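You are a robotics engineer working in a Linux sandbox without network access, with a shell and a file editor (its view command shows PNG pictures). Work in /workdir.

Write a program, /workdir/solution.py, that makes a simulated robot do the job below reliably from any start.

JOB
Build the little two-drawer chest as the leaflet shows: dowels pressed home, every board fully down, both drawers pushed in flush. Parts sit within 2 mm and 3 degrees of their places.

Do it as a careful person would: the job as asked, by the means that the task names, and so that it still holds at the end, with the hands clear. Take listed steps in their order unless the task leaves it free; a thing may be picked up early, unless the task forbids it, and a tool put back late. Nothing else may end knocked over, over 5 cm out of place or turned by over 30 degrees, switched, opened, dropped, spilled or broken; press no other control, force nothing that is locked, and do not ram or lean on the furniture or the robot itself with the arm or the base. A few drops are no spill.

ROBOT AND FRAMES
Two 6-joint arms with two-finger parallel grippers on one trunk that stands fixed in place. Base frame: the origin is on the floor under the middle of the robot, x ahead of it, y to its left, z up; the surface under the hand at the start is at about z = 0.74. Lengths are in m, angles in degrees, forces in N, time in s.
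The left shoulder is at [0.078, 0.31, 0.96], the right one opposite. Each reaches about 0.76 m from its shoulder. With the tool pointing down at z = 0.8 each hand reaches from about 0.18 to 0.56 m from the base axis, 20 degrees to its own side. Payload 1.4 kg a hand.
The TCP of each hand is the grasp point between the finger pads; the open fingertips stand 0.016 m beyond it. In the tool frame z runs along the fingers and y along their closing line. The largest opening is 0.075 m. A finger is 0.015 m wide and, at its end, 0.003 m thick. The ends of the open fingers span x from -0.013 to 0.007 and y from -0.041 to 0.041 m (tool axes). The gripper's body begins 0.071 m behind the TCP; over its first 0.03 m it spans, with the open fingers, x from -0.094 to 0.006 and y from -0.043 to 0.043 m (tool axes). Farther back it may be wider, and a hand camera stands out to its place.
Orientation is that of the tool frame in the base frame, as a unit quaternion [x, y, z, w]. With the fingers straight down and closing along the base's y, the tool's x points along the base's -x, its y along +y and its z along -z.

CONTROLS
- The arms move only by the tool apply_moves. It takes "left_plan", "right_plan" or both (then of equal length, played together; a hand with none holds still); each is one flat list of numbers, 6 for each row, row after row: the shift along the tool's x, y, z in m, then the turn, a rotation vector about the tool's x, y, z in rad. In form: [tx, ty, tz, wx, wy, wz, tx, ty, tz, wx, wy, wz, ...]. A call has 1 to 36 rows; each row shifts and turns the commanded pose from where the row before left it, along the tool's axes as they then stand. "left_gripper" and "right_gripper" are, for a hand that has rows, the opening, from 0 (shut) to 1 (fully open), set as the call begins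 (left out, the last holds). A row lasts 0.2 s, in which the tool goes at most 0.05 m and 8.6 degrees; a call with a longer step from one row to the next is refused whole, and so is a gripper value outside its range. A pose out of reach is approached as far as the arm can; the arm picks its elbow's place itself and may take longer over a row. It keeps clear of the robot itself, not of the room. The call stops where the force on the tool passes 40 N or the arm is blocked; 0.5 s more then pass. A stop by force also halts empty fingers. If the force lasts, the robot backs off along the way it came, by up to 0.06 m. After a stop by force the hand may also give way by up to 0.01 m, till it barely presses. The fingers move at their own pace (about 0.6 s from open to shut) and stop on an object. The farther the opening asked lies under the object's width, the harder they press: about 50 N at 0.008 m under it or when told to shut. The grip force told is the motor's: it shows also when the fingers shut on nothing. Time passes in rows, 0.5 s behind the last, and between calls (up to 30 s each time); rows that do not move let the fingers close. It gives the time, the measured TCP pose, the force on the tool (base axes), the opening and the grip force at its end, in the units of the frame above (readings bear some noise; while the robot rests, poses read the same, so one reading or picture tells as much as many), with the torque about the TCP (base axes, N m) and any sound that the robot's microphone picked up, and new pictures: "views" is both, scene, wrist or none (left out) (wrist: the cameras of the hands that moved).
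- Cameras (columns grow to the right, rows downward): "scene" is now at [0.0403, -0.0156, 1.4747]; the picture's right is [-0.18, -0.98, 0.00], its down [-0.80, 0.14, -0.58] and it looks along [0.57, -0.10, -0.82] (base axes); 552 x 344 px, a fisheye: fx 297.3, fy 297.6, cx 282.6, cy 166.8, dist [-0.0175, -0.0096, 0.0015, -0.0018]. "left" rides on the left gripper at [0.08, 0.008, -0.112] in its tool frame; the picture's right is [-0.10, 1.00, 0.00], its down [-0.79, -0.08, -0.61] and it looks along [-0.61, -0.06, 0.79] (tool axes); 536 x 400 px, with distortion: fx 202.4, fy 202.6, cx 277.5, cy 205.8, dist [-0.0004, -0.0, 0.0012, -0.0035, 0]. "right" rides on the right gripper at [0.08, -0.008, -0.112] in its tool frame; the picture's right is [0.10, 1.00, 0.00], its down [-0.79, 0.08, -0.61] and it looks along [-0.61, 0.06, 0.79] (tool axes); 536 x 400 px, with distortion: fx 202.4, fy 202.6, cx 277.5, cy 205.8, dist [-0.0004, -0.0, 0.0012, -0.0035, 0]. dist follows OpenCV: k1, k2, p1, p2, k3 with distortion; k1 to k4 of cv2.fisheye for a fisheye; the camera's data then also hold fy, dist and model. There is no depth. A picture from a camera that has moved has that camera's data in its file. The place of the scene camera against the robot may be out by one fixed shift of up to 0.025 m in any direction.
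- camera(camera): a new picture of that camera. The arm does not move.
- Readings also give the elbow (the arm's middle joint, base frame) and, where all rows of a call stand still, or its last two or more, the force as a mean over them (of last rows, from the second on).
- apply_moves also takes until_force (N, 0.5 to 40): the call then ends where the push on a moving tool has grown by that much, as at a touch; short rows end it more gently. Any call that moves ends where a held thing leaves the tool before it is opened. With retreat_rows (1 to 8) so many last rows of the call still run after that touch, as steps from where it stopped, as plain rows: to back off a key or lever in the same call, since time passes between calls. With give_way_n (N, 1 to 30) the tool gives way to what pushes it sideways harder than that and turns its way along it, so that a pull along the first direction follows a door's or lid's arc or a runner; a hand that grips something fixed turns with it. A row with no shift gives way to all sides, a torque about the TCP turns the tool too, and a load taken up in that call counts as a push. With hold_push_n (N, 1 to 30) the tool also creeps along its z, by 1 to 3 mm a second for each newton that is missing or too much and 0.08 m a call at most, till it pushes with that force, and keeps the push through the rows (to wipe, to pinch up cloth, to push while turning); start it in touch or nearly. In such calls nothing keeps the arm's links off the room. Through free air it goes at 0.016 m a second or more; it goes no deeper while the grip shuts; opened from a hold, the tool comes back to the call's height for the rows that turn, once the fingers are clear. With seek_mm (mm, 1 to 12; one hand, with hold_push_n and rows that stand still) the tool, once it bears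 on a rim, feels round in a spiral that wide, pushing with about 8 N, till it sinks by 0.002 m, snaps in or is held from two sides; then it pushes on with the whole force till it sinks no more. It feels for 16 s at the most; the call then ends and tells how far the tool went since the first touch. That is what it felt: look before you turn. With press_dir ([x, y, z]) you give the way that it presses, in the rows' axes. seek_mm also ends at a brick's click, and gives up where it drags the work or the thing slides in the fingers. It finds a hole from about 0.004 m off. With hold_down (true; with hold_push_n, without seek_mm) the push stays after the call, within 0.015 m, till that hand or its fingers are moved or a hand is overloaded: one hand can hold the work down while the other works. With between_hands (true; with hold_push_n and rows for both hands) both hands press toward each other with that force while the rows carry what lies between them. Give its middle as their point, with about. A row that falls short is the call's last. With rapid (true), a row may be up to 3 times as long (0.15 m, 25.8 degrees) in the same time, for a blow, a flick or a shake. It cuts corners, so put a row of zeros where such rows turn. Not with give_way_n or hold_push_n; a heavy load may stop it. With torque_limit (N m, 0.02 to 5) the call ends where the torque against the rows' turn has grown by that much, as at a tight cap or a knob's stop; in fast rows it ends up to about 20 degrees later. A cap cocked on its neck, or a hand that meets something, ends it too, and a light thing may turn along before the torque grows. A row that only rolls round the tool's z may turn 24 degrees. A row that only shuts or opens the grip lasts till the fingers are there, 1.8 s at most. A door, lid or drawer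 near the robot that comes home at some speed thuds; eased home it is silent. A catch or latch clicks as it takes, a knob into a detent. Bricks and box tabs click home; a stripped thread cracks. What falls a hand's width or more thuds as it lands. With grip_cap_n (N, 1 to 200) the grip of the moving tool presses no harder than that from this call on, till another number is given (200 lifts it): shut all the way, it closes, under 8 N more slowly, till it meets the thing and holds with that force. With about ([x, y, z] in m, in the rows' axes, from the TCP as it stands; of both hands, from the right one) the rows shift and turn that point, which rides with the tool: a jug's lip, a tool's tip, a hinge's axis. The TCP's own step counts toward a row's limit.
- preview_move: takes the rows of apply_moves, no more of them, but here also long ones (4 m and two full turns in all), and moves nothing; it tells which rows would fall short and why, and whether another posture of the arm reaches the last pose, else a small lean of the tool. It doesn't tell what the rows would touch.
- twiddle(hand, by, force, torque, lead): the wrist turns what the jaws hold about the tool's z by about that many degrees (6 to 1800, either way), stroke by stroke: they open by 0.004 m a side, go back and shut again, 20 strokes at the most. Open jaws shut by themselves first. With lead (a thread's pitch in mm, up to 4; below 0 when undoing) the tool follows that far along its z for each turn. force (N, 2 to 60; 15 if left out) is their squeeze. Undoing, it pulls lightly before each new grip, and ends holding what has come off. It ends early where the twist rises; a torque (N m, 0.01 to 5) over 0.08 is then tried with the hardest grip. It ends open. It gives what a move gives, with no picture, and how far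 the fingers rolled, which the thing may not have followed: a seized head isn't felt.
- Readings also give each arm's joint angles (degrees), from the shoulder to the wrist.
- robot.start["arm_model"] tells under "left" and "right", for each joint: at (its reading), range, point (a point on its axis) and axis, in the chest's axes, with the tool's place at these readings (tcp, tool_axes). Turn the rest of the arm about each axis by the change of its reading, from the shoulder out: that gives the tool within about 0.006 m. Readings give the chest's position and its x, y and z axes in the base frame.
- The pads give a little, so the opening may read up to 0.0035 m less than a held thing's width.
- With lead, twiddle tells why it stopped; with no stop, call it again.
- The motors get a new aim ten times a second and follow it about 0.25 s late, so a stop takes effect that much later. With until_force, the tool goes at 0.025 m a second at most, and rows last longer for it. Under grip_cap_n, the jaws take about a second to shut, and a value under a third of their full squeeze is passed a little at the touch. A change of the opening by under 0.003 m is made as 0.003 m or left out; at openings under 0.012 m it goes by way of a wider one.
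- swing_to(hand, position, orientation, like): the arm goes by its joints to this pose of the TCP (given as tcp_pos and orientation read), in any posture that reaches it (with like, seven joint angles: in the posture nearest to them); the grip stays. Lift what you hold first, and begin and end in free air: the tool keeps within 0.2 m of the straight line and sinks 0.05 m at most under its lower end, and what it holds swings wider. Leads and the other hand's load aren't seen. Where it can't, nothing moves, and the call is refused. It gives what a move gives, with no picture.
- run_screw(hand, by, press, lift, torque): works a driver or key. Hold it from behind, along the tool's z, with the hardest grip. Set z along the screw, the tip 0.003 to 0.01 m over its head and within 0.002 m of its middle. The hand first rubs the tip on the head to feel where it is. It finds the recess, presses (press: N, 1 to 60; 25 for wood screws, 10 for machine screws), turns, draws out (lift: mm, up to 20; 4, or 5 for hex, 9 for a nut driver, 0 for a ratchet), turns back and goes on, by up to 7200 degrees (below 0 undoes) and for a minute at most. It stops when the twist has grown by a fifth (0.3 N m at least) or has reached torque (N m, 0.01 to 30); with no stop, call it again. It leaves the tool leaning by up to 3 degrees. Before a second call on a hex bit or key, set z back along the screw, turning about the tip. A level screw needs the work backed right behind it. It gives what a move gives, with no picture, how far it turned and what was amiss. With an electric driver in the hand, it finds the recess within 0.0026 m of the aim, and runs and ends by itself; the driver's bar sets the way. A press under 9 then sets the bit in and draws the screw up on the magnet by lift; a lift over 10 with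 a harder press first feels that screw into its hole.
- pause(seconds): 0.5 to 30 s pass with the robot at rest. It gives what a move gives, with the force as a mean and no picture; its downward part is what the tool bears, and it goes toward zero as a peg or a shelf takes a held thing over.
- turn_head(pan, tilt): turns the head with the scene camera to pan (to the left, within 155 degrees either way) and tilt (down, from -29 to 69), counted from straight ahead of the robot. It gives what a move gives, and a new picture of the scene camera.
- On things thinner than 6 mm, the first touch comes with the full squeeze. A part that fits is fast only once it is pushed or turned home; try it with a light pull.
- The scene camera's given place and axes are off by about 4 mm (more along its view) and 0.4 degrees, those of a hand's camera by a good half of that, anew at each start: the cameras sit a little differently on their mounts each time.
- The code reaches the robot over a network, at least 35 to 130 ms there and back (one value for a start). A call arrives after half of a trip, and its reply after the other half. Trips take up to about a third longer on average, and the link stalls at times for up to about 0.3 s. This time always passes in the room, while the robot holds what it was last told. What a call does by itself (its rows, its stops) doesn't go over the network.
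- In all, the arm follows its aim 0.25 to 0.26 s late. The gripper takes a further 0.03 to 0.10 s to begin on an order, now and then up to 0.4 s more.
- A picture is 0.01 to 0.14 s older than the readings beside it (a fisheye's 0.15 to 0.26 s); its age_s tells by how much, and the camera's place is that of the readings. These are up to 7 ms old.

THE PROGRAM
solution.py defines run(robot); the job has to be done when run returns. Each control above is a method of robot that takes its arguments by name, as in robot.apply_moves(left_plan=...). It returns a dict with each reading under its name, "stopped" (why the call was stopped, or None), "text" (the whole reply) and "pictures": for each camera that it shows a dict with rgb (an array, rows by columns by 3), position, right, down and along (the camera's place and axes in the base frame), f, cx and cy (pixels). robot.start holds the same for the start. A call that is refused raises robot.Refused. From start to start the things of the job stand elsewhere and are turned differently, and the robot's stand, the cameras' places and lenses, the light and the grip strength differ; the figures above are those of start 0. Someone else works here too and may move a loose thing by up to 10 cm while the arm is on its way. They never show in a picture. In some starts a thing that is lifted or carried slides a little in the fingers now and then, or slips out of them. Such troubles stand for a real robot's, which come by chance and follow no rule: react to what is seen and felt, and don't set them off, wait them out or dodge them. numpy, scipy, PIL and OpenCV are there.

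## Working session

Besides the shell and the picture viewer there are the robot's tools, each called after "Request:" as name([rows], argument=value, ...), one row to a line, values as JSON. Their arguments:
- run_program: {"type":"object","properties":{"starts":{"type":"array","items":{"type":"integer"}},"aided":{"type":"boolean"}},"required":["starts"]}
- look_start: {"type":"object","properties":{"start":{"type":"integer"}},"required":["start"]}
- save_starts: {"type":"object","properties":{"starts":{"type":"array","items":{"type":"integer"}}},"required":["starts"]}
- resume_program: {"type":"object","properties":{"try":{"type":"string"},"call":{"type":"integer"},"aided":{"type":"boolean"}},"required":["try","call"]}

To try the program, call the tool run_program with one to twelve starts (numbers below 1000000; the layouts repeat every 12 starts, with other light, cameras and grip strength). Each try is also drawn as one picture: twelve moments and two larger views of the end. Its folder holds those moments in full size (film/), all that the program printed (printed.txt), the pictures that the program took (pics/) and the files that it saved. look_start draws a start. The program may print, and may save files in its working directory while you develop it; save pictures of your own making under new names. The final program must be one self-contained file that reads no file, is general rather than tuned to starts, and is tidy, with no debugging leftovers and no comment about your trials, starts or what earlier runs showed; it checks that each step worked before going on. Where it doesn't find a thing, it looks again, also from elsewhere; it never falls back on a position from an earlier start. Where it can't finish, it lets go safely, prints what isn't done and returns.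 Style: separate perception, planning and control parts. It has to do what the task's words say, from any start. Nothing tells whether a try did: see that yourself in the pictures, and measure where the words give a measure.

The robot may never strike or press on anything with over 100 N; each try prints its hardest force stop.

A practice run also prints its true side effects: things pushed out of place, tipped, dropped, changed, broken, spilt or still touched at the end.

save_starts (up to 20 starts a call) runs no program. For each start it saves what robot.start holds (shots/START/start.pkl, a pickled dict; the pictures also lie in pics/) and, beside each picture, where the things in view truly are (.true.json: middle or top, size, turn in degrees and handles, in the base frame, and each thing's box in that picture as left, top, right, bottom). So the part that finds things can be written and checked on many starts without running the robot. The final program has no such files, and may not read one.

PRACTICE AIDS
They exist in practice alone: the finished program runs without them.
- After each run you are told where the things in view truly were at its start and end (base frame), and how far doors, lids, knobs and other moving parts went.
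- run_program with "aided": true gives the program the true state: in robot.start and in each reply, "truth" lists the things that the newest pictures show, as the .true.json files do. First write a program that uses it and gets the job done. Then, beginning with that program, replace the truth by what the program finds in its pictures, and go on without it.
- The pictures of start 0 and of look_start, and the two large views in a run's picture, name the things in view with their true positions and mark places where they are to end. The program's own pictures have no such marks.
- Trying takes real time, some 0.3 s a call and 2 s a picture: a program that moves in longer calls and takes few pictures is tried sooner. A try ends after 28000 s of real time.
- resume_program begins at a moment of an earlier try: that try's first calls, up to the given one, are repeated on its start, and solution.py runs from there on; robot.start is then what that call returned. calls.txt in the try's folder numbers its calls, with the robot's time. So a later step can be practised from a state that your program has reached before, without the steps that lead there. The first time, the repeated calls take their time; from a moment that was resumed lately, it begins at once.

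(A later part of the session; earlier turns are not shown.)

```bash
cd /workdir; cat src/k_board.py src/m_carcass.py
```

```text
# ======================================================================================
# The job: handling parts, and bringing the work within reach
# ======================================================================================

IN_HAND = spread(1.2, 0.3, 1.2, 0.5, 2, 0.4)


class Bench:
    """Takes hold of parts and moves them about."""

    def __init__(self, survey):
        self.survey, self.rig, self.world, self.cal, self.plan = survey, survey.rig, survey.world, survey.cal, survey.plan

    def line_up(self, hand, aim, gap, point=TIP_MIDDLE, way=UP, within=0.0008, turn=DEG, tries=4):
        """Brings a hand, under the cameras' eyes, to a gap short of the pose that the aim gives by the latest pictures."""
        for _ in range(3):
            self.rig.settle(hand, shifted(aim(), gap * way), point, within, tries, way, turn)
            self.rig.look(hand)
            if self.world.chest.lost:
                raise Trouble('the chest is not where it was')
            if self.rig.is_at(hand, shifted(aim(), gap * way), point, 1.5 * within, way, 1.5 * turn):
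                break

    def grip(self, hand, *widths):
        """Shuts the fingers, and checks that they have stopped on something of one of these widths."""
        width = self.rig.set_fingers(hand, 0)
        if not any(max(wanted - 0.004, 0.001) < width < wanted + 0.0025 for wanted in widths):
            raise Trouble(f'the {hand} fingers have missed their hold')
        return width

    def check_hold(self, part, doubt=IN_HAND):
        """Measures how a part sits in the fingers, even if it has swung round between them."""
        part.doubt(doubt, self.rig.tool(part.hand))
        pictures, seen = self.rig.look(part.hand)
        if self.rig.arms[part.hand].width < 0.001:
            raise Trouble(f'the {part.name} has slipped from the fingers')
        if part.lost:
            tool = self.rig.tool(part.hand)
            swung = [tool @ pose(R=rot_y(angle * DEG)) @ part.grip for angle in range(-60, 61, 8)]
            place = track_down(pictures[0], part, self.world.besides(part), swung, spread(4, 4, 4, 3, 3, 3))
            part.grip, part.lost = part.grip if place is None else inverse(tool) @ place, False
            self.rig.carry()
        return part in seen

    def take(self, part, choice, errand=None):
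        """Grips a wall of a part from above and lifts the part clear."""
        hand = choice.hand
        self.rig.go(hand, raised(part.pose @ choice.tool, 0.05), choice.opening)
        part.stir(0.7)
        if part not in self.rig.look(hand)[1]:
            part.lost = True
            raise Trouble(f'the {part.name} is not where it was')
        self.line_up(hand, lambda: part.pose @ choice.tool, 0.028, within=0.0012)
        self.rig.glide(hand, part.pose @ choice.tool)
        self.rig.settle(hand, part.pose @ choice.tool, within=0.0015, tries=2)
        self.rig.look(hand)
        self.pinch(part, choice)
        part.taken_from, part.errand, part.base = part.pose, errand, None
        self.lift(part)
        self.check_hold(part)

    def lift(self, part):
        """Raises a held part until it is out of whatever guides it."""
        for _ in range(3):
            self.rig.rise(part.hand, 0.03)
            if Solids(self.plan.things()).distance(apply(part.pose, part.shell())).min() > 0.002:
                break

    def pinch(self, part, choice):
        """Shuts the fingers on a wall, which draws it in line with them."""
        self.grip(choice.hand, choice.width)
        off = step_between(choice.tool, inverse(part.pose) @ self.rig.tool(choice.hand))
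        part.hand, part.grip = choice.hand, inverse(choice.tool @ step_pose(off * [1, 0, 1, 0, 1, 0]))

    def pass_on(self, part, choice):
        """Has the other hand take a held wall from above."""
        giver, taker = part.hand, choice.hand
        self.bring(part, self.plan.rendezvous(part, choice))
        self.rig.travel(taker, raised(part.pose @ choice.tool, 0.05), choice.opening + 0.006)
        for gap in (0.028, 0.028, 0):
            self.rig.look(*HANDS)
            self.rig.settle(taker, raised(part.pose @ choice.tool, gap), within=0.0015, tries=3)
        self.pinch(part, choice)
        self.rig.set_fingers(giver, choice.opening + 0.006)
        self.rig.rise(giver, 0.04)
        self.rig.park(giver)
        self.check_hold(part)

    def hover(self, part, base, place, point=(0, 0, 0), way=UP, within=0.0008, turn=0.4 * DEG, tries=7):
        """Lines up a point of a held part with a place in the frame of a base."""
        point = apply(part.grip, point)
        self.line_up(part.hand, lambda: base.pose @ place @ inverse(part.grip), 0, point, way, within, turn, tries)

    def bring(self, part, place):
        self.rig.go(part.hand, place @ inverse(part.grip))
        self.check_hold(part)

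    def set_down(self, part, place):
        hand = part.hand
        self.bring(part, raised(place, 0.025))
        self.hover(part, self.world.board, raised(place, 0.006), within=0.002, turn=DEG, tries=4)
        self.rig.glide(hand, raised(place, -0.0015) @ inverse(part.grip), 0.003)
        self.rig.release(hand, self.rig.arms[hand].width + 0.012)
        part.rest(place[2, 3])
        self.rig.rise(hand, 0.04)
        self.rig.look(hand)

    def deliver(self, part):
        """Sets a part down at the end of its errand; should that fail, its errand is to go back."""
        place, part.errand = part.errand, part.taken_from
        self.set_down(part, place)

    def fetch(self, part, last_grips, goals, grips=None, stages=()):
        """Takes up a part so that it can go through its goals, and sets it down for a new grip where that is needed."""
        for _ in range(4):
            choice, stage = self.plan.transfer(part, last_grips, goals, grips or last_grips, stages)
            if not choice:
                break
            self.take(part, choice, stage)
            if stage is None:
                return
            self.deliver(part)
        raise Trouble(f'no hand can bring the {part.name} to its place')

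    def push_down(self, point, force):
        """Presses on a point with the shut fingers."""
        choice = self.plan.either(touches(point + 0.008 * UP, -UP), [np.eye(4)])
        if not choice:
            raise Trouble('no hand can press there')
        self.rig.go(choice.hand, raised(choice.tool, 0.015), 0.0)
        self.line_up(choice.hand, lambda: choice.tool, -0.003, within=0.0015)
        self.rig.press(choice.hand, force)
        self.rig.relax(choice.hand)
        self.rig.rise(choice.hand, 0.035)

    def take_handle(self, hand, moved):
        for _ in range(3):
            choice = self.plan.handle(hand, moved)
            if not choice:
                raise Trouble(f'the {hand} hand finds no hold on the work board')
            over = self.plan.above(hand, choice.tool, 0.05 if hand == 'right' else 0.075)
            self.rig.go(hand, over, choice.opening)
            self.survey.update_dowels(self.rig.look(hand)[0][0])
            if self.plan.leeway(choice) > 0.002:
                break
        self.rig.settle(hand, over, within=0.002)
        self.line_up(hand, lambda: choice.tool, 0.014, within=0.0012)
        self.rig.glide(hand, choice.tool)
        self.grip(hand, choice.width)
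        return choice.opening

    def slide_board(self, goal):
        """Slides the work board with both hands to a pose in the base frame."""
        start = self.cal.board()
        moved = inverse(start) @ goal
        openings = {hand: self.take_handle(hand, moved) for hand in HANDS}
        first = {hand: self.rig.tool(hand) for hand in HANDS}
        way = unit(moved[:3, 3])
        forces = {hand: 6 * way + 4 * UP for hand in HANDS}
        try:
            for _ in range(20):
                left_over = max((apply(moved, first[hand][:3, 3]) - self.rig.tool(hand)[:3, 3]) @ way for hand in HANDS)
                if left_over < 0.005:
                    break
                ends = {hand: shifted(moved @ first[hand], -max(left_over - 0.02, 0) * way) for hand in HANDS}
                self.rig.follow({hand: self.rig.course(hand, raised(end, (self.rig.tool(hand) - end)[2, 3]), forces[hand])
                                 for hand, end in ends.items()}, 0.006)
                # Pushing along the table also drives the soft arms up or down; they are kept lifting a little.
                forces = {hand: 0.7 * np.clip(self.rig.arms[hand].force[2] + 3, -15, 15) * UP for hand in HANDS}
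        finally:
            self.rig.relax(*HANDS)
            before, after = (np.array([tools[hand][:3, 3] * [1, 1, 0] for hand in HANDS])
                             for tools in (first, {hand: self.rig.tool(hand) for hand in HANDS}))
            R = rot_z(np.diff([np.arctan2(*(ends[0] - ends[1])[1::-1]) for ends in (before, after)])[0])
            self.survey.shift_board(start @ pose(after.mean(axis=0) - R @ before.mean(axis=0), R), 4 * MM, 0.7 * DEG)
            self.world.dowels = []
            for hand in HANDS:
                self.rig.set_fingers(hand, openings[hand])
            for hand in HANDS:
                self.rig.rise(hand, 0.09, 0.012)
            for hand in HANDS:
                self.rig.look(hand)


# ======================================================================================
# The job: partition, sides, back and top
# ======================================================================================

# Places on the chest are given in its frame.
BACK_PLACES = [pose((0.057, 0, PLINTH_TOP * MM), rot_z(turn * DEG)) for turn in (-90, 90)]
TOP_PLACE = pose((0, 0, (PLINTH_TOP + 75) * MM))
BACK_FEET = np.array([[-0.1245, 0, 0], [0.1245, 0, 0]])
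SEATED = spread(0.5, 0.5, 2, 0.6, 1, 0.25)
FAR_SIDE = {'left': -1, 'right': 1}
# Where each board can be pressed down, in its own frame.
UPRIGHT_SPOTS = [(x, 0, 0.075) for x in (-0.02, 0.008)]
BACK_SPOTS = [(x, 0, 0.073) for x in (-0.07, 0.07)]
TOP_SPOTS = [(-0.006, y, 0.015) for y in (-0.11, 0, 0.11)]


def slanted(place, hand, slide=-8.5, far=(5, 4), near=(7, 17)):
    """A pose of the back at the top of the grooves; unless told otherwise, the one from which a hand feeds it in.

    In millimetres: how far it has slid toward the end that is far from the hand, and how far
    the foot of each end is behind its groove and above the sides.
    """
    side = FAR_SIDE[hand]
    (x, z), (twist, tip) = np.add(far, near) / 2, side * np.subtract(far, near) / 249
    return pose(place[:3, 3] + np.array([x, side * slide, 75 + z]) * MM, rot_z(-twist) @ rot_x(tip) @ place[:3, :3])


class Carcass:
    """Puts up the boards of the chest."""

    def __init__(self, bench):
        self.bench, self.survey, self.rig, self.world, self.plan = bench, bench.survey, bench.rig, bench.world, bench.plan
        self.chest, self.onward = self.world.chest, None

    def stand(self, upright):
        """Stands the partition or a side on its two dowels."""
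        place = pose(np.array([0, UPRIGHTS[upright.name][2], PLINTH_TOP]) * MM)
        if not upright.hand and not upright.base:
            stages = [self.world.top.pose @ pose((-0.01, y, 0.015), rot_z(turn * DEG))
                      for y in (-0.06, -0.03, 0, 0.03, 0.06) for turn in range(-135, 136, 15)]
            self.bench.fetch(upright, UPRIGHT_GRIPS, [self.chest.pose @ raised(place, 0.012)], stages=stages)
        if upright.hand:
            self.mount(upright, place, 0.019)
        self.approve(upright, place, UPRIGHT_SPOTS)

    def fit_back(self):
        """Slides the back down the grooves of the sides."""
        back = self.world.back
        if not back.hand and not back.base:
            self.take_back(back)
        if back.hand and self.onward and back.hand != self.onward.hand:
            self.bench.pass_on(back, self.onward)
        if back.hand:
            self.thread(back, max(BACK_PLACES, key=lambda place: self.plan.ease(
                back.hand, self.back_way(place, back.hand) @ inverse(back.grip), 0.01).sum()))
        self.approve(back, max(BACK_PLACES, key=lambda place: place[:3, 0] @ back.pose[:3, 0]), BACK_SPOTS, 0.07)

    def back_way(self, place, hand):
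        return self.chest.pose @ np.array([raised(slanted(place, hand), -0.012), place])

    def take_back(self, back):
        """Takes up the back with the hand that is to fit it, or with the other one, which is to pass it on."""
        direct = best_of([self.plan.choose(hand, BACK_GRIPS, [back.pose, *self.back_way(place, hand)], [back])
                          for place in BACK_PLACES for hand in HANDS])
        first, last = self.plan.relay('left', back, BACK_GRIPS, self.back_way(BACK_PLACES[0], 'right'))
        if last and first.score / 3 + last.score - 0.5 > direct.score:
            self.onward = last
            self.bench.take(back, first)
        elif direct:
            self.onward = None
            self.bench.take(back, direct)
        else:
            raise Trouble('no hand can bring the back to its place')

    def lower(self, part, place, height, step):
        """Aims a held part at a height over its place, and tells how much higher it has stayed."""
        self.rig.glide(part.hand, self.chest.pose @ raised(place, height) @ inverse(part.grip), step)
        return part.pose[2, 3] - place[2, 3] - height

    def thread(self, back, place):
        """Feeds the held back into the grooves and lowers it; if that fails, lifts it out again."""
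        hand = back.hand
        self.bench.bring(back, self.chest.pose @ raised(slanted(place, hand), 0.012))
        self.survey.watch(back, [self.chest.pose @ place])
        try:
            self.feed_in(back, place)
            for height in (0.045, 0.025, 0.008):
                if self.lower(back, place, height, 0.004) > 0.006:
                    break
            self.rig.press(hand, 8)
        except Trouble:
            self.rig.relax(hand)
            self.bench.lift(back)
            raise
        self.leave(back, place, 0.075)

    def feed_in(self, back, place):
        """Sweeps the back's far end along its side until it slips into the groove, then the near end over the other one."""
        hand, side = back.hand, FAR_SIDE[back.hand]
        near, far = sorted(BACK_FEET, key=lambda foot: side * apply(place, foot)[1])

        def sweep(offsets, foot, force=(0, 0, 0), step=0.003):
            self.rig.glide(hand, self.chest.pose @ slanted(place, hand, *offsets) @ inverse(back.grip), step,
                           force=self.chest.pose[:3, :3] @ force, point=apply(back.grip, foot))
            return side * apply(inverse(self.chest.pose), back.pose[:3, 3])[1]

        self.bench.hover(back, self.chest, slanted(place, hand), far, within=0.001)
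        sweep((-8.5, (5, -9), (7, 4)), far)
        sweep((-3, (5, -9), (7, 4)), far, (0, side * 0.7, 0))
        if not any(sweep((slide, (-2, -9), (7, 4)), far, (-1, 0, 0), 0.001) > -0.0022 for slide in (-2, -2, -2)):
            raise Trouble('the back has not found the first groove')
        self.rig.relax(hand)
        sweep((0.5, (0, -10), (5, 4)), near)
        sweep((1, (0, -14), (5, -1.5)), near, (0, side * 0.7, 0))
        for behind in (-3, -3, 3):
            sweep((0.5, (0, -15), (behind, -2)), near, (0.4 * behind, 0, 0), 0.001)
            sweep((0, (0, -16), (0, -5)), near)
            if apply(back.pose, near)[2] < place[2, 3] + 0.0715:
                break
        self.rig.relax(hand)
        self.lower(back, place, 0.06, 0.003)
        self.chest.stir(1)
        self.bench.check_hold(back)
        if apply(back.pose, BACK_FEET)[:, 2].max() > place[2, 3] + 0.07:
            raise Trouble('the back has not found its grooves')

    def cap(self):
        """Puts the top on the six pins."""
        top = self.world.top
        if not top.hand and not top.base:
            self.bench.fetch(top, TOP_GRIPS, [self.chest.pose @ raised(TOP_PLACE, height) for height in (0.012, 0)])
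        if top.hand:
            self.mount(top, TOP_PLACE, 0.0097)
        self.approve(top, TOP_PLACE, TOP_SPOTS)

    def mount(self, part, place, pegs):
        """Lowers a held board onto pegs that stand out so far, and presses it down."""
        hand = part.hand
        self.bench.bring(part, self.chest.pose @ raised(place, pegs + 0.02))
        self.survey.watch(part, [self.chest.pose @ place])
        for _ in range(3):
            self.bench.hover(part, self.chest, raised(place, pegs + 0.0025))
            self.lower(part, place, pegs - 0.005, 0.002)
            self.rub(part, place, pegs - 0.0042)
            if self.lower(part, place, pegs - 0.0085, 0.002) < 0.004:
                self.rig.press(hand, 12)
                return self.leave(part, place, pegs)
            self.rig.relax(hand)
            self.rig.rise(hand, 0.008)
            self.chest.stir(0.7)
            self.bench.check_hold(part)
        raise Trouble(f'the {part.name} has not found its pegs')

    def rub(self, part, place, sunk):
        """Moves a board that rests on its pegs round a small circle until it has sunk to a height; this rights pegs that lean."""
        for turn in np.arange(0, 481, 60) * DEG:
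            height = (part.pose - self.chest.pose @ place)[2, 3]
            if height < sunk:
                break
            self.lower(part, shifted(place, 0.0025 * rot_z(turn)[:, 0]), height - 0.0002, 0.002)

    def leave(self, part, place, guided):
        """Lets go of a board that is guided over so long a way to its place, and looks at it."""
        hand = part.hand
        self.rig.relax(hand)
        self.rig.release(hand, self.rig.arms[hand].width + 0.012)
        part.base, part.pose = self.chest, self.chest.pose @ raised(place, np.clip(part.pose[2, 3] - place[2, 3], 0, guided))
        part.doubt(SEATED)
        self.rig.rise(hand, 0.04)
        self.rig.look(hand)

    def misfit(self, part, place):
        """Measures how far a mounted board is from being fully down; infinite if it is beside its place."""
        if not any(self.survey.inspect(part) for _ in range(3)):
            part.base, part.lost = None, True
            raise Trouble(f'the {part.name} does not show on the chest')
        corners = part.shell(1.0)
        off = apply(inverse(self.chest.pose) @ part.pose, corners) - apply(place, corners)
        return off[:, 2].max() if np.abs(off[:, :2]).max() < 0.004 else np.inf

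    def approve(self, part, place, spots, guided=0.007):
        """Counts a mounted board as part of the chest once it is fully down, and presses on it where it is high.

        If that does not help, it is to be taken up again.
        """
        for attempt in range(6):
            misfit = self.misfit(part, place)
            if misfit < 0.0016:
                return self.chest.join(part, place)
            if attempt in (1, 2, 3) and misfit < guided:
                self.bench.push_down(max(apply(part.pose, spots), key=lambda spot: spot[2]), 25)
                part.pose = self.chest.pose @ place
                part.doubt(SEATED)
        part.base = None
        raise Trouble(f'the {part.name} is not fully down')
```

```bash
cd /workdir; cat src/n_drawers.py src/z_job.py src/zz_run.py; cat dev/y3.py dev/hooks.py dev/probe.py dev/env.py
```

```text
# ======================================================================================
# The job: the drawers
# ======================================================================================

CHEST_FRONT, BAY_Y, BAY_HALF = -0.0675, 0.06375, 0.0557
DRAWER_REAR = (0.1165, 0, 0.03)
DRAWER_EDGES = np.array([[0, side * BAY_HALF, 0.045] for side in (-1, 1)])
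IN_BAY = spread(3, 0.8, 0.2, 0.1, 0.1, 0.7)


def flush(bay):
    return pose((CHEST_FRONT, bay, PLINTH_TOP * MM))


class Drawers:
    """Slides the drawers into the chest and pushes them flush."""

    def __init__(self, bench):
        self.bench, self.survey, self.rig, self.world, self.plan = bench, bench.survey, bench.rig, bench.world, bench.plan
        self.chest, self.empty, self.bay, self.pushes = self.world.chest, [-BAY_Y, BAY_Y], None, 0

    def way_in(self, bay):
        """A drawer's places, in the chest's frame, on its way over the rail in front and into a bay.

        It goes in askew, with one corner first, and steps aside until that meets the wall; then the other corner is clear.
        Each row has, in millimetres and degrees: the rear's depth and sidestep, the skew, the front's height and the dip.
        """
        rail, side = (RAILS[1] * MM - self.chest.pose[0, 3] - CHEST_FRONT + DRAWER_REAR[0]) / MM, np.sign(bay)
        way = [(-11, -3, 5, 30.3, 2.5), (-0.5, -3, 5, 30.3, 2.5), (-0.5, 4.5, 5, 30.3, 2.5), (12, 2, 4.5, 30.3, 2.5),
               (30, 0, 0.5, 29.5, 2.5), (rail + 11, 0, 0, 28, 2.5), (rail + 19, 0, 0, 18.5, 0.5), (85, 0, 0, 17.5, 0)]
        return np.array([pose((CHEST_FRONT + depth * MM, bay + side * aside * MM, z * MM), rot_z(-side * skew * DEG))
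                         @ pose((-DRAWER_REAR[0], 0, 0), rot_y(dip * DEG)) for depth, aside, skew, z, dip in way])

    def advance(self):
        """Does the next thing toward one more drawer in its bay."""
        drawers = [drawer for drawer in self.world.drawers if not drawer.home]
        drawer = next((drawer for drawer in drawers if drawer.hand or drawer.base), None)
        if drawer is None:
            self.take_next(drawers)
        elif drawer.hand:
            self.slide_in(drawer)
        else:
            self.close(drawer)

    def take_next(self, drawers):
        if not drawers:
            self.survey.relocate()
            raise Trouble('a drawer is missing')
        goals = {bay: self.chest.pose @ self.way_in(bay)[[0, -1]] for bay in self.empty}

        def worth(pair):
            drawer, bay = pair
            direct = self.plan.either(FRONT_GRIPS, [drawer.pose, *goals[bay]], [drawer]).score
            return max(direct, self.plan.either(DRAWER_GRIPS, [drawer.pose], [drawer]).score / 3 - 5)

        drawer, self.bay = max(itertools.product(drawers, self.empty), key=worth)
        self.bench.fetch(drawer, FRONT_GRIPS, goals[self.bay], DRAWER_GRIPS, drawer_places(0.03, np.arange(-90, 91, 30) * DEG))

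    def depth(self, drawer):
        return (inverse(self.chest.pose) @ drawer.pose)[0, 3]

    def lead(self, drawer, place):
        """Moves a held drawer toward a place, and tells how far it stays behind."""
        self.rig.glide(drawer.hand, self.chest.pose @ place @ inverse(drawer.grip), 0.004, point=apply(drawer.grip, DRAWER_REAR))
        return place[0, 3] - self.depth(drawer)

    def back_out(self, drawer, way):
        """Takes a held drawer back along its way in, if it is on that way."""
        if np.linalg.norm((inverse(self.chest.pose) @ drawer.pose - flush(self.bay))[1:3, 3]) < 0.025:
            for place in [*way[::-1], shifted(way[0], (-0.015, 0, 0))]:
                if place[0, 3] < self.depth(drawer) - 0.002:
                    self.lead(drawer, place)
            self.chest.stir(1.5)

    def slide_in(self, drawer):
        hand, chest, way = drawer.hand, self.chest, self.way_in(self.bay)
        self.back_out(drawer, way)
        self.bench.bring(drawer, chest.pose @ shifted(way[0], (-0.008, 0, 0.02)))
        self.survey.watch(drawer, chest.pose @ way[[0, -1]])
        self.bench.hover(drawer, chest, way[0], DRAWER_REAR, chest.pose[:3, 0], 0.001, 0.6 * DEG)
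        self.rig.park(other(hand))
        for index, place in enumerate(way[1:]):
            if not any(self.lead(drawer, place) < lag for lag in (0.003, 0.005, 0.008)[:2 + (index > 2)]):
                raise Trouble('the drawer has caught on its way in')
        self.rig.relax(hand)
        self.rig.release(hand, self.rig.arms[hand].width + 0.008)
        drawer.base, drawer.pose = chest, chest.pose @ pose((self.depth(drawer), self.bay, PLINTH_TOP * MM))
        drawer.doubt(IN_BAY)
        self.rig.rise(hand, 0.045)
        self.rig.look(hand)

    def close(self, drawer):
        """Measures how far a drawer stands out of its bay, and pushes it unless it is flush."""
        if not any(self.survey.inspect(drawer) for _ in range(3)):
            drawer.base, drawer.lost = None, True
            raise Trouble('the drawer does not show in its bay')
        proud = CHEST_FRONT - apply(inverse(self.chest.pose) @ drawer.pose, DRAWER_EDGES)[:, 0]
        if proud.mean() > (0.0009 if self.pushes < 2 else 0.0014):
            self.pushes += 1
            self.push(drawer, proud)
        elif proud.mean() < -0.0012:
            self.pull(drawer)
        else:
            self.pushes = 0
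            self.empty.remove(self.bay)
            self.chest.join(drawer, flush(self.bay))

    def push(self, drawer, proud):
        """Pushes on the drawer's edge that stands out most, until the fingers meet the board beside it."""
        chest, out = self.chest, proud.max()
        places = [chest.pose @ pose((-gap, 0, 0)) for gap in (0.008, out + 0.01)]
        choices = [self.plan.either(front_touches(point), places, [drawer]) for point in apply(flush(self.bay), DRAWER_EDGES)]
        choice = choices[np.argmax([choice.score for choice in choices] + 2000 * proud)]
        if not choice:
            raise Trouble('no hand can push the drawer')
        hand, ahead = choice.hand, chest.pose[:3, 0]
        self.rig.go(hand, chest.pose @ shifted(choice.tool, (-out - 0.015, 0, 0.01)), 0.0)
        self.bench.line_up(hand, lambda: chest.pose @ choice.tool, out + 0.008, way=-ahead, within=0.0012)
        tool = chest.pose @ choice.tool
        if out > 0.008:
            self.rig.glide(hand, shifted(tool, -0.005 * ahead), 0.004)
            self.rig.settle(hand, shifted(tool, -0.004 * ahead), within=0.0012, tries=2, way=ahead)
        self.rig.glide(hand, tool, 0.002, force=3 * ahead)
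        self.rig.relax(hand)
        self.rig.glide(hand, shifted(tool, (-0.025, 0, 0.02)))
        drawer.pose = chest.pose @ flush(self.bay)
        drawer.doubt(IN_BAY)
        chest.stir(1)

    def pull(self, drawer):
        """Draws a drawer that has gone in too far out again by its knob."""
        choice = self.plan.either(KNOB_GRIPS, [drawer.pose, shifted(drawer.pose, (-0.012, 0, 0))], [drawer])
        if not choice:
            raise Trouble('no hand can pull the drawer')
        hand, back = choice.hand, -0.012 * self.chest.pose[:3, 0]
        self.rig.go(hand, raised(drawer.pose @ choice.tool, 0.035), choice.opening)
        self.bench.line_up(hand, lambda: drawer.pose @ choice.tool, 0.02, within=0.0012)
        self.rig.glide(hand, drawer.pose @ choice.tool)
        self.bench.grip(hand, choice.width)
        self.rig.glide(hand, shifted(drawer.pose @ choice.tool, back), 0.003)
        self.rig.relax(hand)
        self.rig.release(hand, choice.opening)
        drawer.pose = shifted(drawer.pose, back)
        drawer.doubt(IN_BAY)
        self.rig.rise(hand, 0.035)


# ======================================================================================
# The job as a whole
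# ======================================================================================

# Where the work board's middle is wanted, ahead of the robot; after the longest pull it still lies safely on the table.
DOWEL_DISTANCE, CARCASS_DISTANCE, LONGEST_PULL = 0.405, 0.35, 0.18


class Job:
    def __init__(self, robot):
        self.world = World()
        self.rig = Rig(robot, self.world)
        self.survey = Survey(self.rig)
        self.bench = Bench(self.survey)
        self.dowelling, self.carcass, self.drawers = Dowelling(self.bench), Carcass(self.bench), Drawers(self.bench)
        self.origin = None

    def persist(self, step, done, setbacks=6, rounds=12):
        """Repeats a step until it is done, and sets things straight after each trouble."""
        for _ in range(rounds):
            if done():
                return
            try:
                if self.world.lost():
                    self.survey.relocate()
                for part in self.world.parts():
                    if part.hand and part.errand is not None:
                        self.bench.deliver(part)
                step()
            except MISHAPS as trouble:
                setbacks -= 1
                if setbacks < 0:
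                    raise
                print('Trying again:', str(trouble).split(';')[0])
                self.recover()
        if not done():
            raise Trouble('the step makes no headway')

    def recover(self):
        """Frees the hands, the empty ones first, and finds out what has become of their loads."""
        if self.rig.onlooker:
            with contextlib.suppress(*MISHAPS):
                self.rig.park(self.rig.onlooker)
        for hand in sorted(HANDS, key=lambda hand: bool(self.world.load(hand))):
            arm, load = self.rig.arms[hand], self.world.load(hand)
            if load and arm.width < 0.001:
                self.write_off(load)
            with contextlib.suppress(*MISHAPS):
                self.rig.relax(hand)
                if not self.world.load(hand) and arm.gripping:
                    self.rig.set_fingers(hand, arm.width + 0.01)
                bulky = self.world.load(hand) not in (None, *self.world.dowels)
                if not bulky and self.rig.plan.space(hand).clearance(self.rig.tool(hand), arm.width) < 0.01:
                    self.rig.glide(hand, self.rig.plan.withdrawal(hand))

    def write_off(self, load):
        """Notes that a part has fallen from the fingers."""
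        load.hand = load.errand = None
        if load in self.world.dowels:
            self.world.dowels.remove(load)
        else:
            load.rest(self.rig.plan.landing_level(load))
            load.lost = True

    def next_stop(self, goal, least):
        """The pose nearest to a goal to which holds that score enough can slide the work board; None if that is hardly a move."""
        here = self.rig.cal.board()
        distance = np.linalg.norm((goal - here)[:2, 3])
        for length in np.arange(distance, 0.014, -0.006):
            place = blend(here, goal, length / distance)
            if all(self.rig.plan.handle(hand, inverse(here) @ place).score > least for hand in HANDS):
                return place
        return None

    def slide_board(self, goal, near):
        """Slides the work board toward a goal, with poor holds if the good ones do not bring it near, and tells if it is near."""
        for least in (-4, -12):
            self.persist(lambda: self.bench.slide_board(self.next_stop(goal, least)),
                         lambda: self.next_stop(goal, least) is None, 3, 6)
            if np.linalg.norm((goal - self.rig.cal.board())[:2, 3]) < near:
                return True
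        return False

    def draw_board_near(self, distance, near=0.07):
        """Pulls the work board toward the robot as far as that can be done; the work is tried wherever it ends."""
        self.origin = self.rig.cal.board() if self.origin is None else self.origin
        try:
            self.slide_board(shifted(self.origin, [-np.clip(self.origin[0, 3] - distance, 0, LONGEST_PULL), 0, 0]), near)
        except MISHAPS:
            self.recover()

    def set_dowels(self):
        self.draw_board_near(DOWEL_DISTANCE)
        self.persist(self.dowelling.advance, lambda: not self.dowelling.empty, 24, 100)

    def stand_uprights(self):
        self.draw_board_near(CARCASS_DISTANCE)
        for upright in self.world.uprights:
            self.persist(lambda: self.carcass.stand(upright), lambda: upright.home)

    def fit_back(self):
        self.draw_board_near(CARCASS_DISTANCE, 0.033)
        self.persist(self.carcass.fit_back, lambda: self.world.back.home)

    def put_top_on(self):
        self.persist(self.carcass.cap, lambda: self.world.top.home)

    def slide_drawers_in(self):
        self.persist(self.drawers.advance, lambda: not self.drawers.empty, 8, 30)

    def put_board_back(self):
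        if self.origin is not None and not self.slide_board(self.origin, 0.025):
            raise Trouble('the hands find no hold on the work board')

    def leave_safely(self):
        """Puts down whatever the hands still hold."""
        for hand in HANDS:
            with contextlib.suppress(*MISHAPS):
                load = self.world.load(hand)
                if load in self.world.dowels:
                    self.dowelling.lay_out(load)
                elif load:
                    self.bench.set_down(load, load.taken_from)


def run(robot):
    job = Job(robot)
    steps = [('finding the parts', job.survey.begin), ('the dowels', job.set_dowels),
             ('the partition and the sides', job.stand_uprights), ('the back', job.fit_back),
             ('the top', job.put_top_on), ('the drawers', job.slide_drawers_in)]
    for index, (_, step) in enumerate(steps):
        try:
            step()
        except MISHAPS as trouble:
            print(f'Stopped: {trouble}.  Not done:', ', '.join(name for name, _ in steps[index:]))
            job.leave_safely()
            break
    try:
        job.put_board_back()
    except MISHAPS as trouble:
        print(f'Stopped: {trouble}.  Not done: putting the work board back')
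    with contextlib.suppress(*MISHAPS):
        job.rig.park(*HANDS)
def run(robot): stages(robot,['set_dowels','stand_uprights','fit_back','put_top_on','slide_drawers_in','put_board_back',lambda j:j.rig.park(*HANDS)])
def show(d): return mm(d.pose[:3,3])
def pose_txt(T): return mm(T[:3,3]),(rotvec(T[:3,:3])/DEG).round(1).tolist()
def rel(s,p): return pose_txt(inverse(s.world.chest.pose)@p.pose)
def hooks():
    for n in ('lay_out','hand_over','insert','drive'):
        wrap(Dowelling,n,before=lambda s,*a,n=n:say('==',n,*[(d.hand,mm(d.grip[:3,3]),d.grip[:3,2].round(2).tolist(),mm(s.overlap(d))) for d in a[:1]],*a[1:2]))
    for n in ('pick','nudge'):
        wrap(Dowelling,n,before=lambda s,d,c,*a,n=n:say('==',n,show(d),true_of(d)[0],c.hand,round(c.score,1),*a,'known',len(s.world.loose_dowels()),'empty',len(s.empty)))
    wrap(Survey,'find_dowels',lambda s,r,*a,**k:say('dowels',[(show(d),true_of(d)[0]) for d in s.world.loose_dowels()]))
    wrap(Rig,'set_fingers',lambda s,r,h,o,**k:say('fingers',h[0],mm(o),mm(r),'tip',mm(apply(s.tool(h),TIP_MIDDLE))))
    wrap(Rig,'press',lambda s,r,h,*a,**k:say('press',h[0],a,r,P.force[h],mm(apply(s.tool(h),TIP_MIDDLE)),[pose_txt(d.pose) for d in s.world.parts() if d.hand]))
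    def bd(s,r,d,start,f):
        foot=apply(d.pose,DOWEL_END); h=min(s.empty,key=lambda h:np.linalg.norm(s.mouth(h)-foot))
        say('bear',d.hand[0],f,'foot',mm(foot-s.mouth(h)),'tilt',(d.pose[:2,2]/DEG).round(1).tolist(),P.force[d.hand],s.rig.snaps,'true',true_of(d),true_of(s.world.chest))
    wrap(Dowelling,'bear_down',bd)
    def lk(s,r,*h):
        if 'insert' in [sys._getframe(i).f_code.co_name for i in (2,3)] and sys._getframe(2).f_code.co_name in ('insert','g'):
            d=s.world.load(h[0]); foot=apply(inverse(s.world.chest.pose)@d.pose,DOWEL_END)/MM; hole=min(HOLES,key=lambda h:np.linalg.norm(foot[:2]-h))
            say('entry',d.hand[0],(foot-[*hole,17]).round(1).tolist(),'tilt',(d.pose[:2,2]/DEG).round(1).tolist(),P.force[d.hand],true_of(d),true_of(s.world.chest))
    wrap(Rig,'look',lk)
    wrap(Bench,'take',before=lambda s,p,c,*a:say('== take',p.name,pose_txt(p.pose),true_of(p),c.hand,round(c.score,1),mm(c.tool[:3,3]),c.tool[:3,2].round(2)))
    wrap(Bench,'pass_on',before=lambda s,p,c:say('== pass_on',p.name,c.hand,round(c.score,1),mm(c.tool[:3,3]),c.tool[:3,2].round(2)))
    wrap(Bench,'set_down',before=lambda s,p,T:say('== set_down',p.name,pose_txt(T)))
    wrap(Bench,'hover',lambda s,r,p,*a,**k:say('hover',p.name,rel(s,p),true_of(p),'q',(s.rig.arms[p.hand].q/DEG).round().tolist()))
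    wrap(Bench,'push_down',before=lambda s,p,f:say('== push_down',mm(p),f))
    wrap(Carcass,'misfit',lambda s,r,p,*a:say('== misfit',p.name,mm(r),rel(s,p),true_of(p),'chest',pose_txt(s.chest.pose),true_of(s.chest)))
    wrap(Carcass,'lower',lambda s,r,p,pl,h,*a:say('lower',p.name,mm(h),'stays',mm(r),rel(s,p),P.force[p.hand]))
    wrap(Planner,'vantage',lambda s,r,h,p,*a:say('vantage',h[0],p.name,mm(r[1]),r[0] is not None and mm((r[0]@inverse(s.cal.fingers[h]))[:3,3])))
    wrap(Survey,'relocate',lambda s,r:say('== relocated',[(p.name,pose_txt(p.pose)) for p in s.world.drawers+[s.world.top]]),lambda s:say('== relocate',[p.name for p in s.world.parts() if p.lost]))
    wrap(Drawers,'push',before=lambda s,p,proud:say('== push',mm(proud),rel(s,p),true_of(p),true_of(s.chest)))
    wrap(Drawers,'pull',before=lambda s,p:say('== pull',rel(s,p),true_of(p),true_of(s.chest)))
    wrap(Chest,'join',before=lambda s,p,T:say('== join',p.name,pose_txt(inverse(s.pose)@p.pose),true_of(p),pose_txt(s.pose),true_of(s)))
    wrap(Bench,'slide_board',lambda s,r,g:say('== slid',mm(g[:2,3]),mm(s.cal.board()[:2,3]),true_board() is not None and pose_txt(true_board())))
    wrap(Rig,'glide',lambda s,r,h,*a,**k:[say('glide',d.name,pose_txt(inverse(s.world.chest.pose)@d.pose) if d.name=='drawer' else mm(apply(inverse(s.world.chest.pose)@d.pose,BACK_FEET)-np.array([0.057,0,0.092])),P.force[h]) for d in s.world.parts() if d.hand==h and d.name in ('drawer','back') and len(a)>1 and a[1]<0.005])
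    wrap(Rig,'follow',lambda s,r,paths,*a,**k:len(paths)==2 and s.world.room and say('both',[mm(s.tool(h)[:3,3]) for h in HANDS],P.force))
    wrap(Rig,'move',lambda s,r,h,*a,**k:r or say('wary',h[0],mm(s.tool(h)[:3,3])))
    wrap(Job,'next_stop',lambda s,r,g,*a:say('next_stop',mm(g[:2,3]),r is not None and mm(r[:2,3]),[round(s.rig.plan.handle(h,np.eye(4)).score,1) for h in HANDS]))
    wrap(Job,'recover',before=lambda s:say('== recover','' if sys.exc_info()[0] is Trouble else traceback.format_exc()))
    wrap(Survey,'recognise',lambda s,r,pic,p,*a:say('== recognise',p.name,pic.hand,r,pose_txt(p.pose),true_of(p)))
    wrap(Survey,'still_there',lambda s,r,d:say('== still_there',show(d),r))
    wrap(Rig,'forget_command',before=lambda s,*h:len(h)==1 and sys._getframe(2).f_code.co_name=='move' and say('DESYNC',h,((s.arms[h[0]].command-s.arms[h[0]].q)/DEG).round(1)))
def stages(robot,names,ck=None):
    instrument(robot); hooks(); name=''
    try:
        job=load(ck) if ck else Job(P)
        if not ck: job.survey.begin()
        for name in names:
            (getattr(job,name) if isinstance(name,str) else lambda:name(job))(); name=getattr(name,'__name__',name); keep(job,name); print(name,P.n,round(P.t),end='; ')
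    except Exception: say(traceback.format_exc()); print('FAILED',name,traceback.format_exc()[-200:])
    finally: finish()
import types,traceback
def register():
    m=types.ModuleType(Part.__module__); m.__dict__.update(globals()); sys.modules[Part.__module__]=m
def strip(r):
    o=dict(r); o.pop('text',None)
    if 'pictures' in o: o['pictures']={c:{k:v for k,v in p.items() if k!='rgb'} for c,p in o['pictures'].items()}
    return o
LOGF=None
def say(*a):
    global LOGF
    LOGF=LOGF or open('log.txt','a'); print(f'[{P.n} {P.t:.0f}s]',*a,file=LOGF,flush=True)
class Probe:
    def __init__(s,robot): s.robot=robot; s.start=robot.start; s.Refused=robot.Refused; s.n=0; s.t=0; s.log=[('start',{},strip(s.start))]; s.truth={}; s.note(s.start); s.looks=0
    def note(s,r):
        s.t=r.get('t',s.t); s.force={h:np.round(r.get(h+'_wrist_force',[0,0,0])).astype(int).tolist() for h in HANDS}
        if 'truth' in r: s.truth=r['truth']
    def __getattr__(s,name):
        if name.startswith('__'): raise AttributeError(name)
        def f(**k):
            s.n+=1; r=getattr(s.robot,name)(**k); s.log.append((name,k,strip(r))); s.note(r)
            odd={a:b for a,b in r.items() if a=='heard' or ' hand' in a or 'went since' in a or (a=='stopped' and b)}
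            if odd: say('  !',odd)
            return r
        return f
class Pk(pickle.Pickler):
    def persistent_id(s,o): return 'robot' if isinstance(o,Probe) else None
class Un(pickle.Unpickler):
    def persistent_id(s,o): return None
    def persistent_load(s,i): return P
def keep(job,name):
    register(); f=open(name+'.ck','wb'); Pk(f).dump((job,P.n)); f.close(); say('checkpoint',name)
def load(name):
    register(); job,P.n=Un(open('/workdir/runs/'+name+'.ck','rb')).load(); return job
def mm(v): return (np.asarray(v)*1e3).round(1).tolist()
def true_board():
    tb=[t for t in P.truth if 'work board' in t['name']]
    if tb: P.B=pose([tb[0]['centre'][0],tb[0]['centre'][1],0.749],rot_z((tb[0]['yaw']+90)*DEG))
    return P.__dict__.get('B')
def true_of(part):
    B=true_board(); key=part.name.split()[-1].replace('chest','plinth'); ts=[t for t in P.truth if key in t['name']]
    if B is None or not ts: return None,
    cs=[apply(inverse(B),t['centre']) for t in ts]; i=int(np.argmin([np.linalg.norm(c-part.pose[:3,3]) for c in cs]))
    return mm(cs[i]),float(round(ts[i]['yaw']-heading(B)/DEG+90,1)),ts[i]['tilt']
def wrap(cls,name,after=None,before=None):
    f=getattr(cls,name)
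    def g(self,*a,**k):
        if before: before(self,*a,**k)
        r=f(self,*a,**k)
        if after: after(self,r,*a,**k)
        return r
    setattr(cls,name,g)
def after_look(rig,r,*hands):
    os.makedirs('ov',exist_ok=True)
    for p in r[0]:
        cv2.imwrite(f'ov/{P.n:04d}_{p.hand[0]}.jpg',overlay(p,2,txt=f'{P.n} {p.hand}'),[1,88])
    c=r[0][0].counts; tr=[(int((p.outline.trust>0.4).sum()),len(p.outline.trust)) for p in r[0]]
    say('look',''.join(h[0] for h in hands),tr,'unseen',[(p.name,c[p]) for p in c if c[p][0]>=10 and p not in r[1]],*[('held',c[p],mm(p.grip[:3,3]),p.grip[:3,2].round(2).tolist()) for p in c if p.hand])
def after_settle(rig,r,hand,goal,point=TIP_MIDDLE,*a,**k): say('settle',hand[0],mm(apply(rig.tool(hand),point)-apply(goal,point)))
_seek=seek
def seek(pictures,part,others):
    r=_seek(pictures,part,others)
    if r is not None: say('  stray',part.name,pictures[0].counts[part],mm(r[:3,3]-part.pose[:3,3]),round(np.linalg.norm(step_between(r,part.pose)[3:])/DEG,1))
    return r
def trouble_init(self,*a): Exception.__init__(self,*a); say('TROUBLE',*a)
def instrument(robot):
    global P
    P=Probe(robot); wrap(Rig,'look',after_look); wrap(Rig,'settle',after_settle); Trouble.__init__=trouble_init
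    return P
def finish():
    pickle.dump(P.log,open('log.pkl','wb')); print('calls',P.n,'t',P.t,'cpu',round(time.process_time()))
import glob as _g
for _f in sorted(_g.glob('/workdir/src/[a-z]_*.py'))+['/workdir/dev/dbg.py']: exec(compile(open(_f).read(),_f,'exec'))
def offline():
    g=globals(); exec(open('/workdir/dev/probe.py').read(),g); import types
    g['P']=types.SimpleNamespace(n=0,t=0,truth=[]); m=types.ModuleType('<run_path>'); m.__dict__.update(g); sys.modules['<run_path>']=m
```

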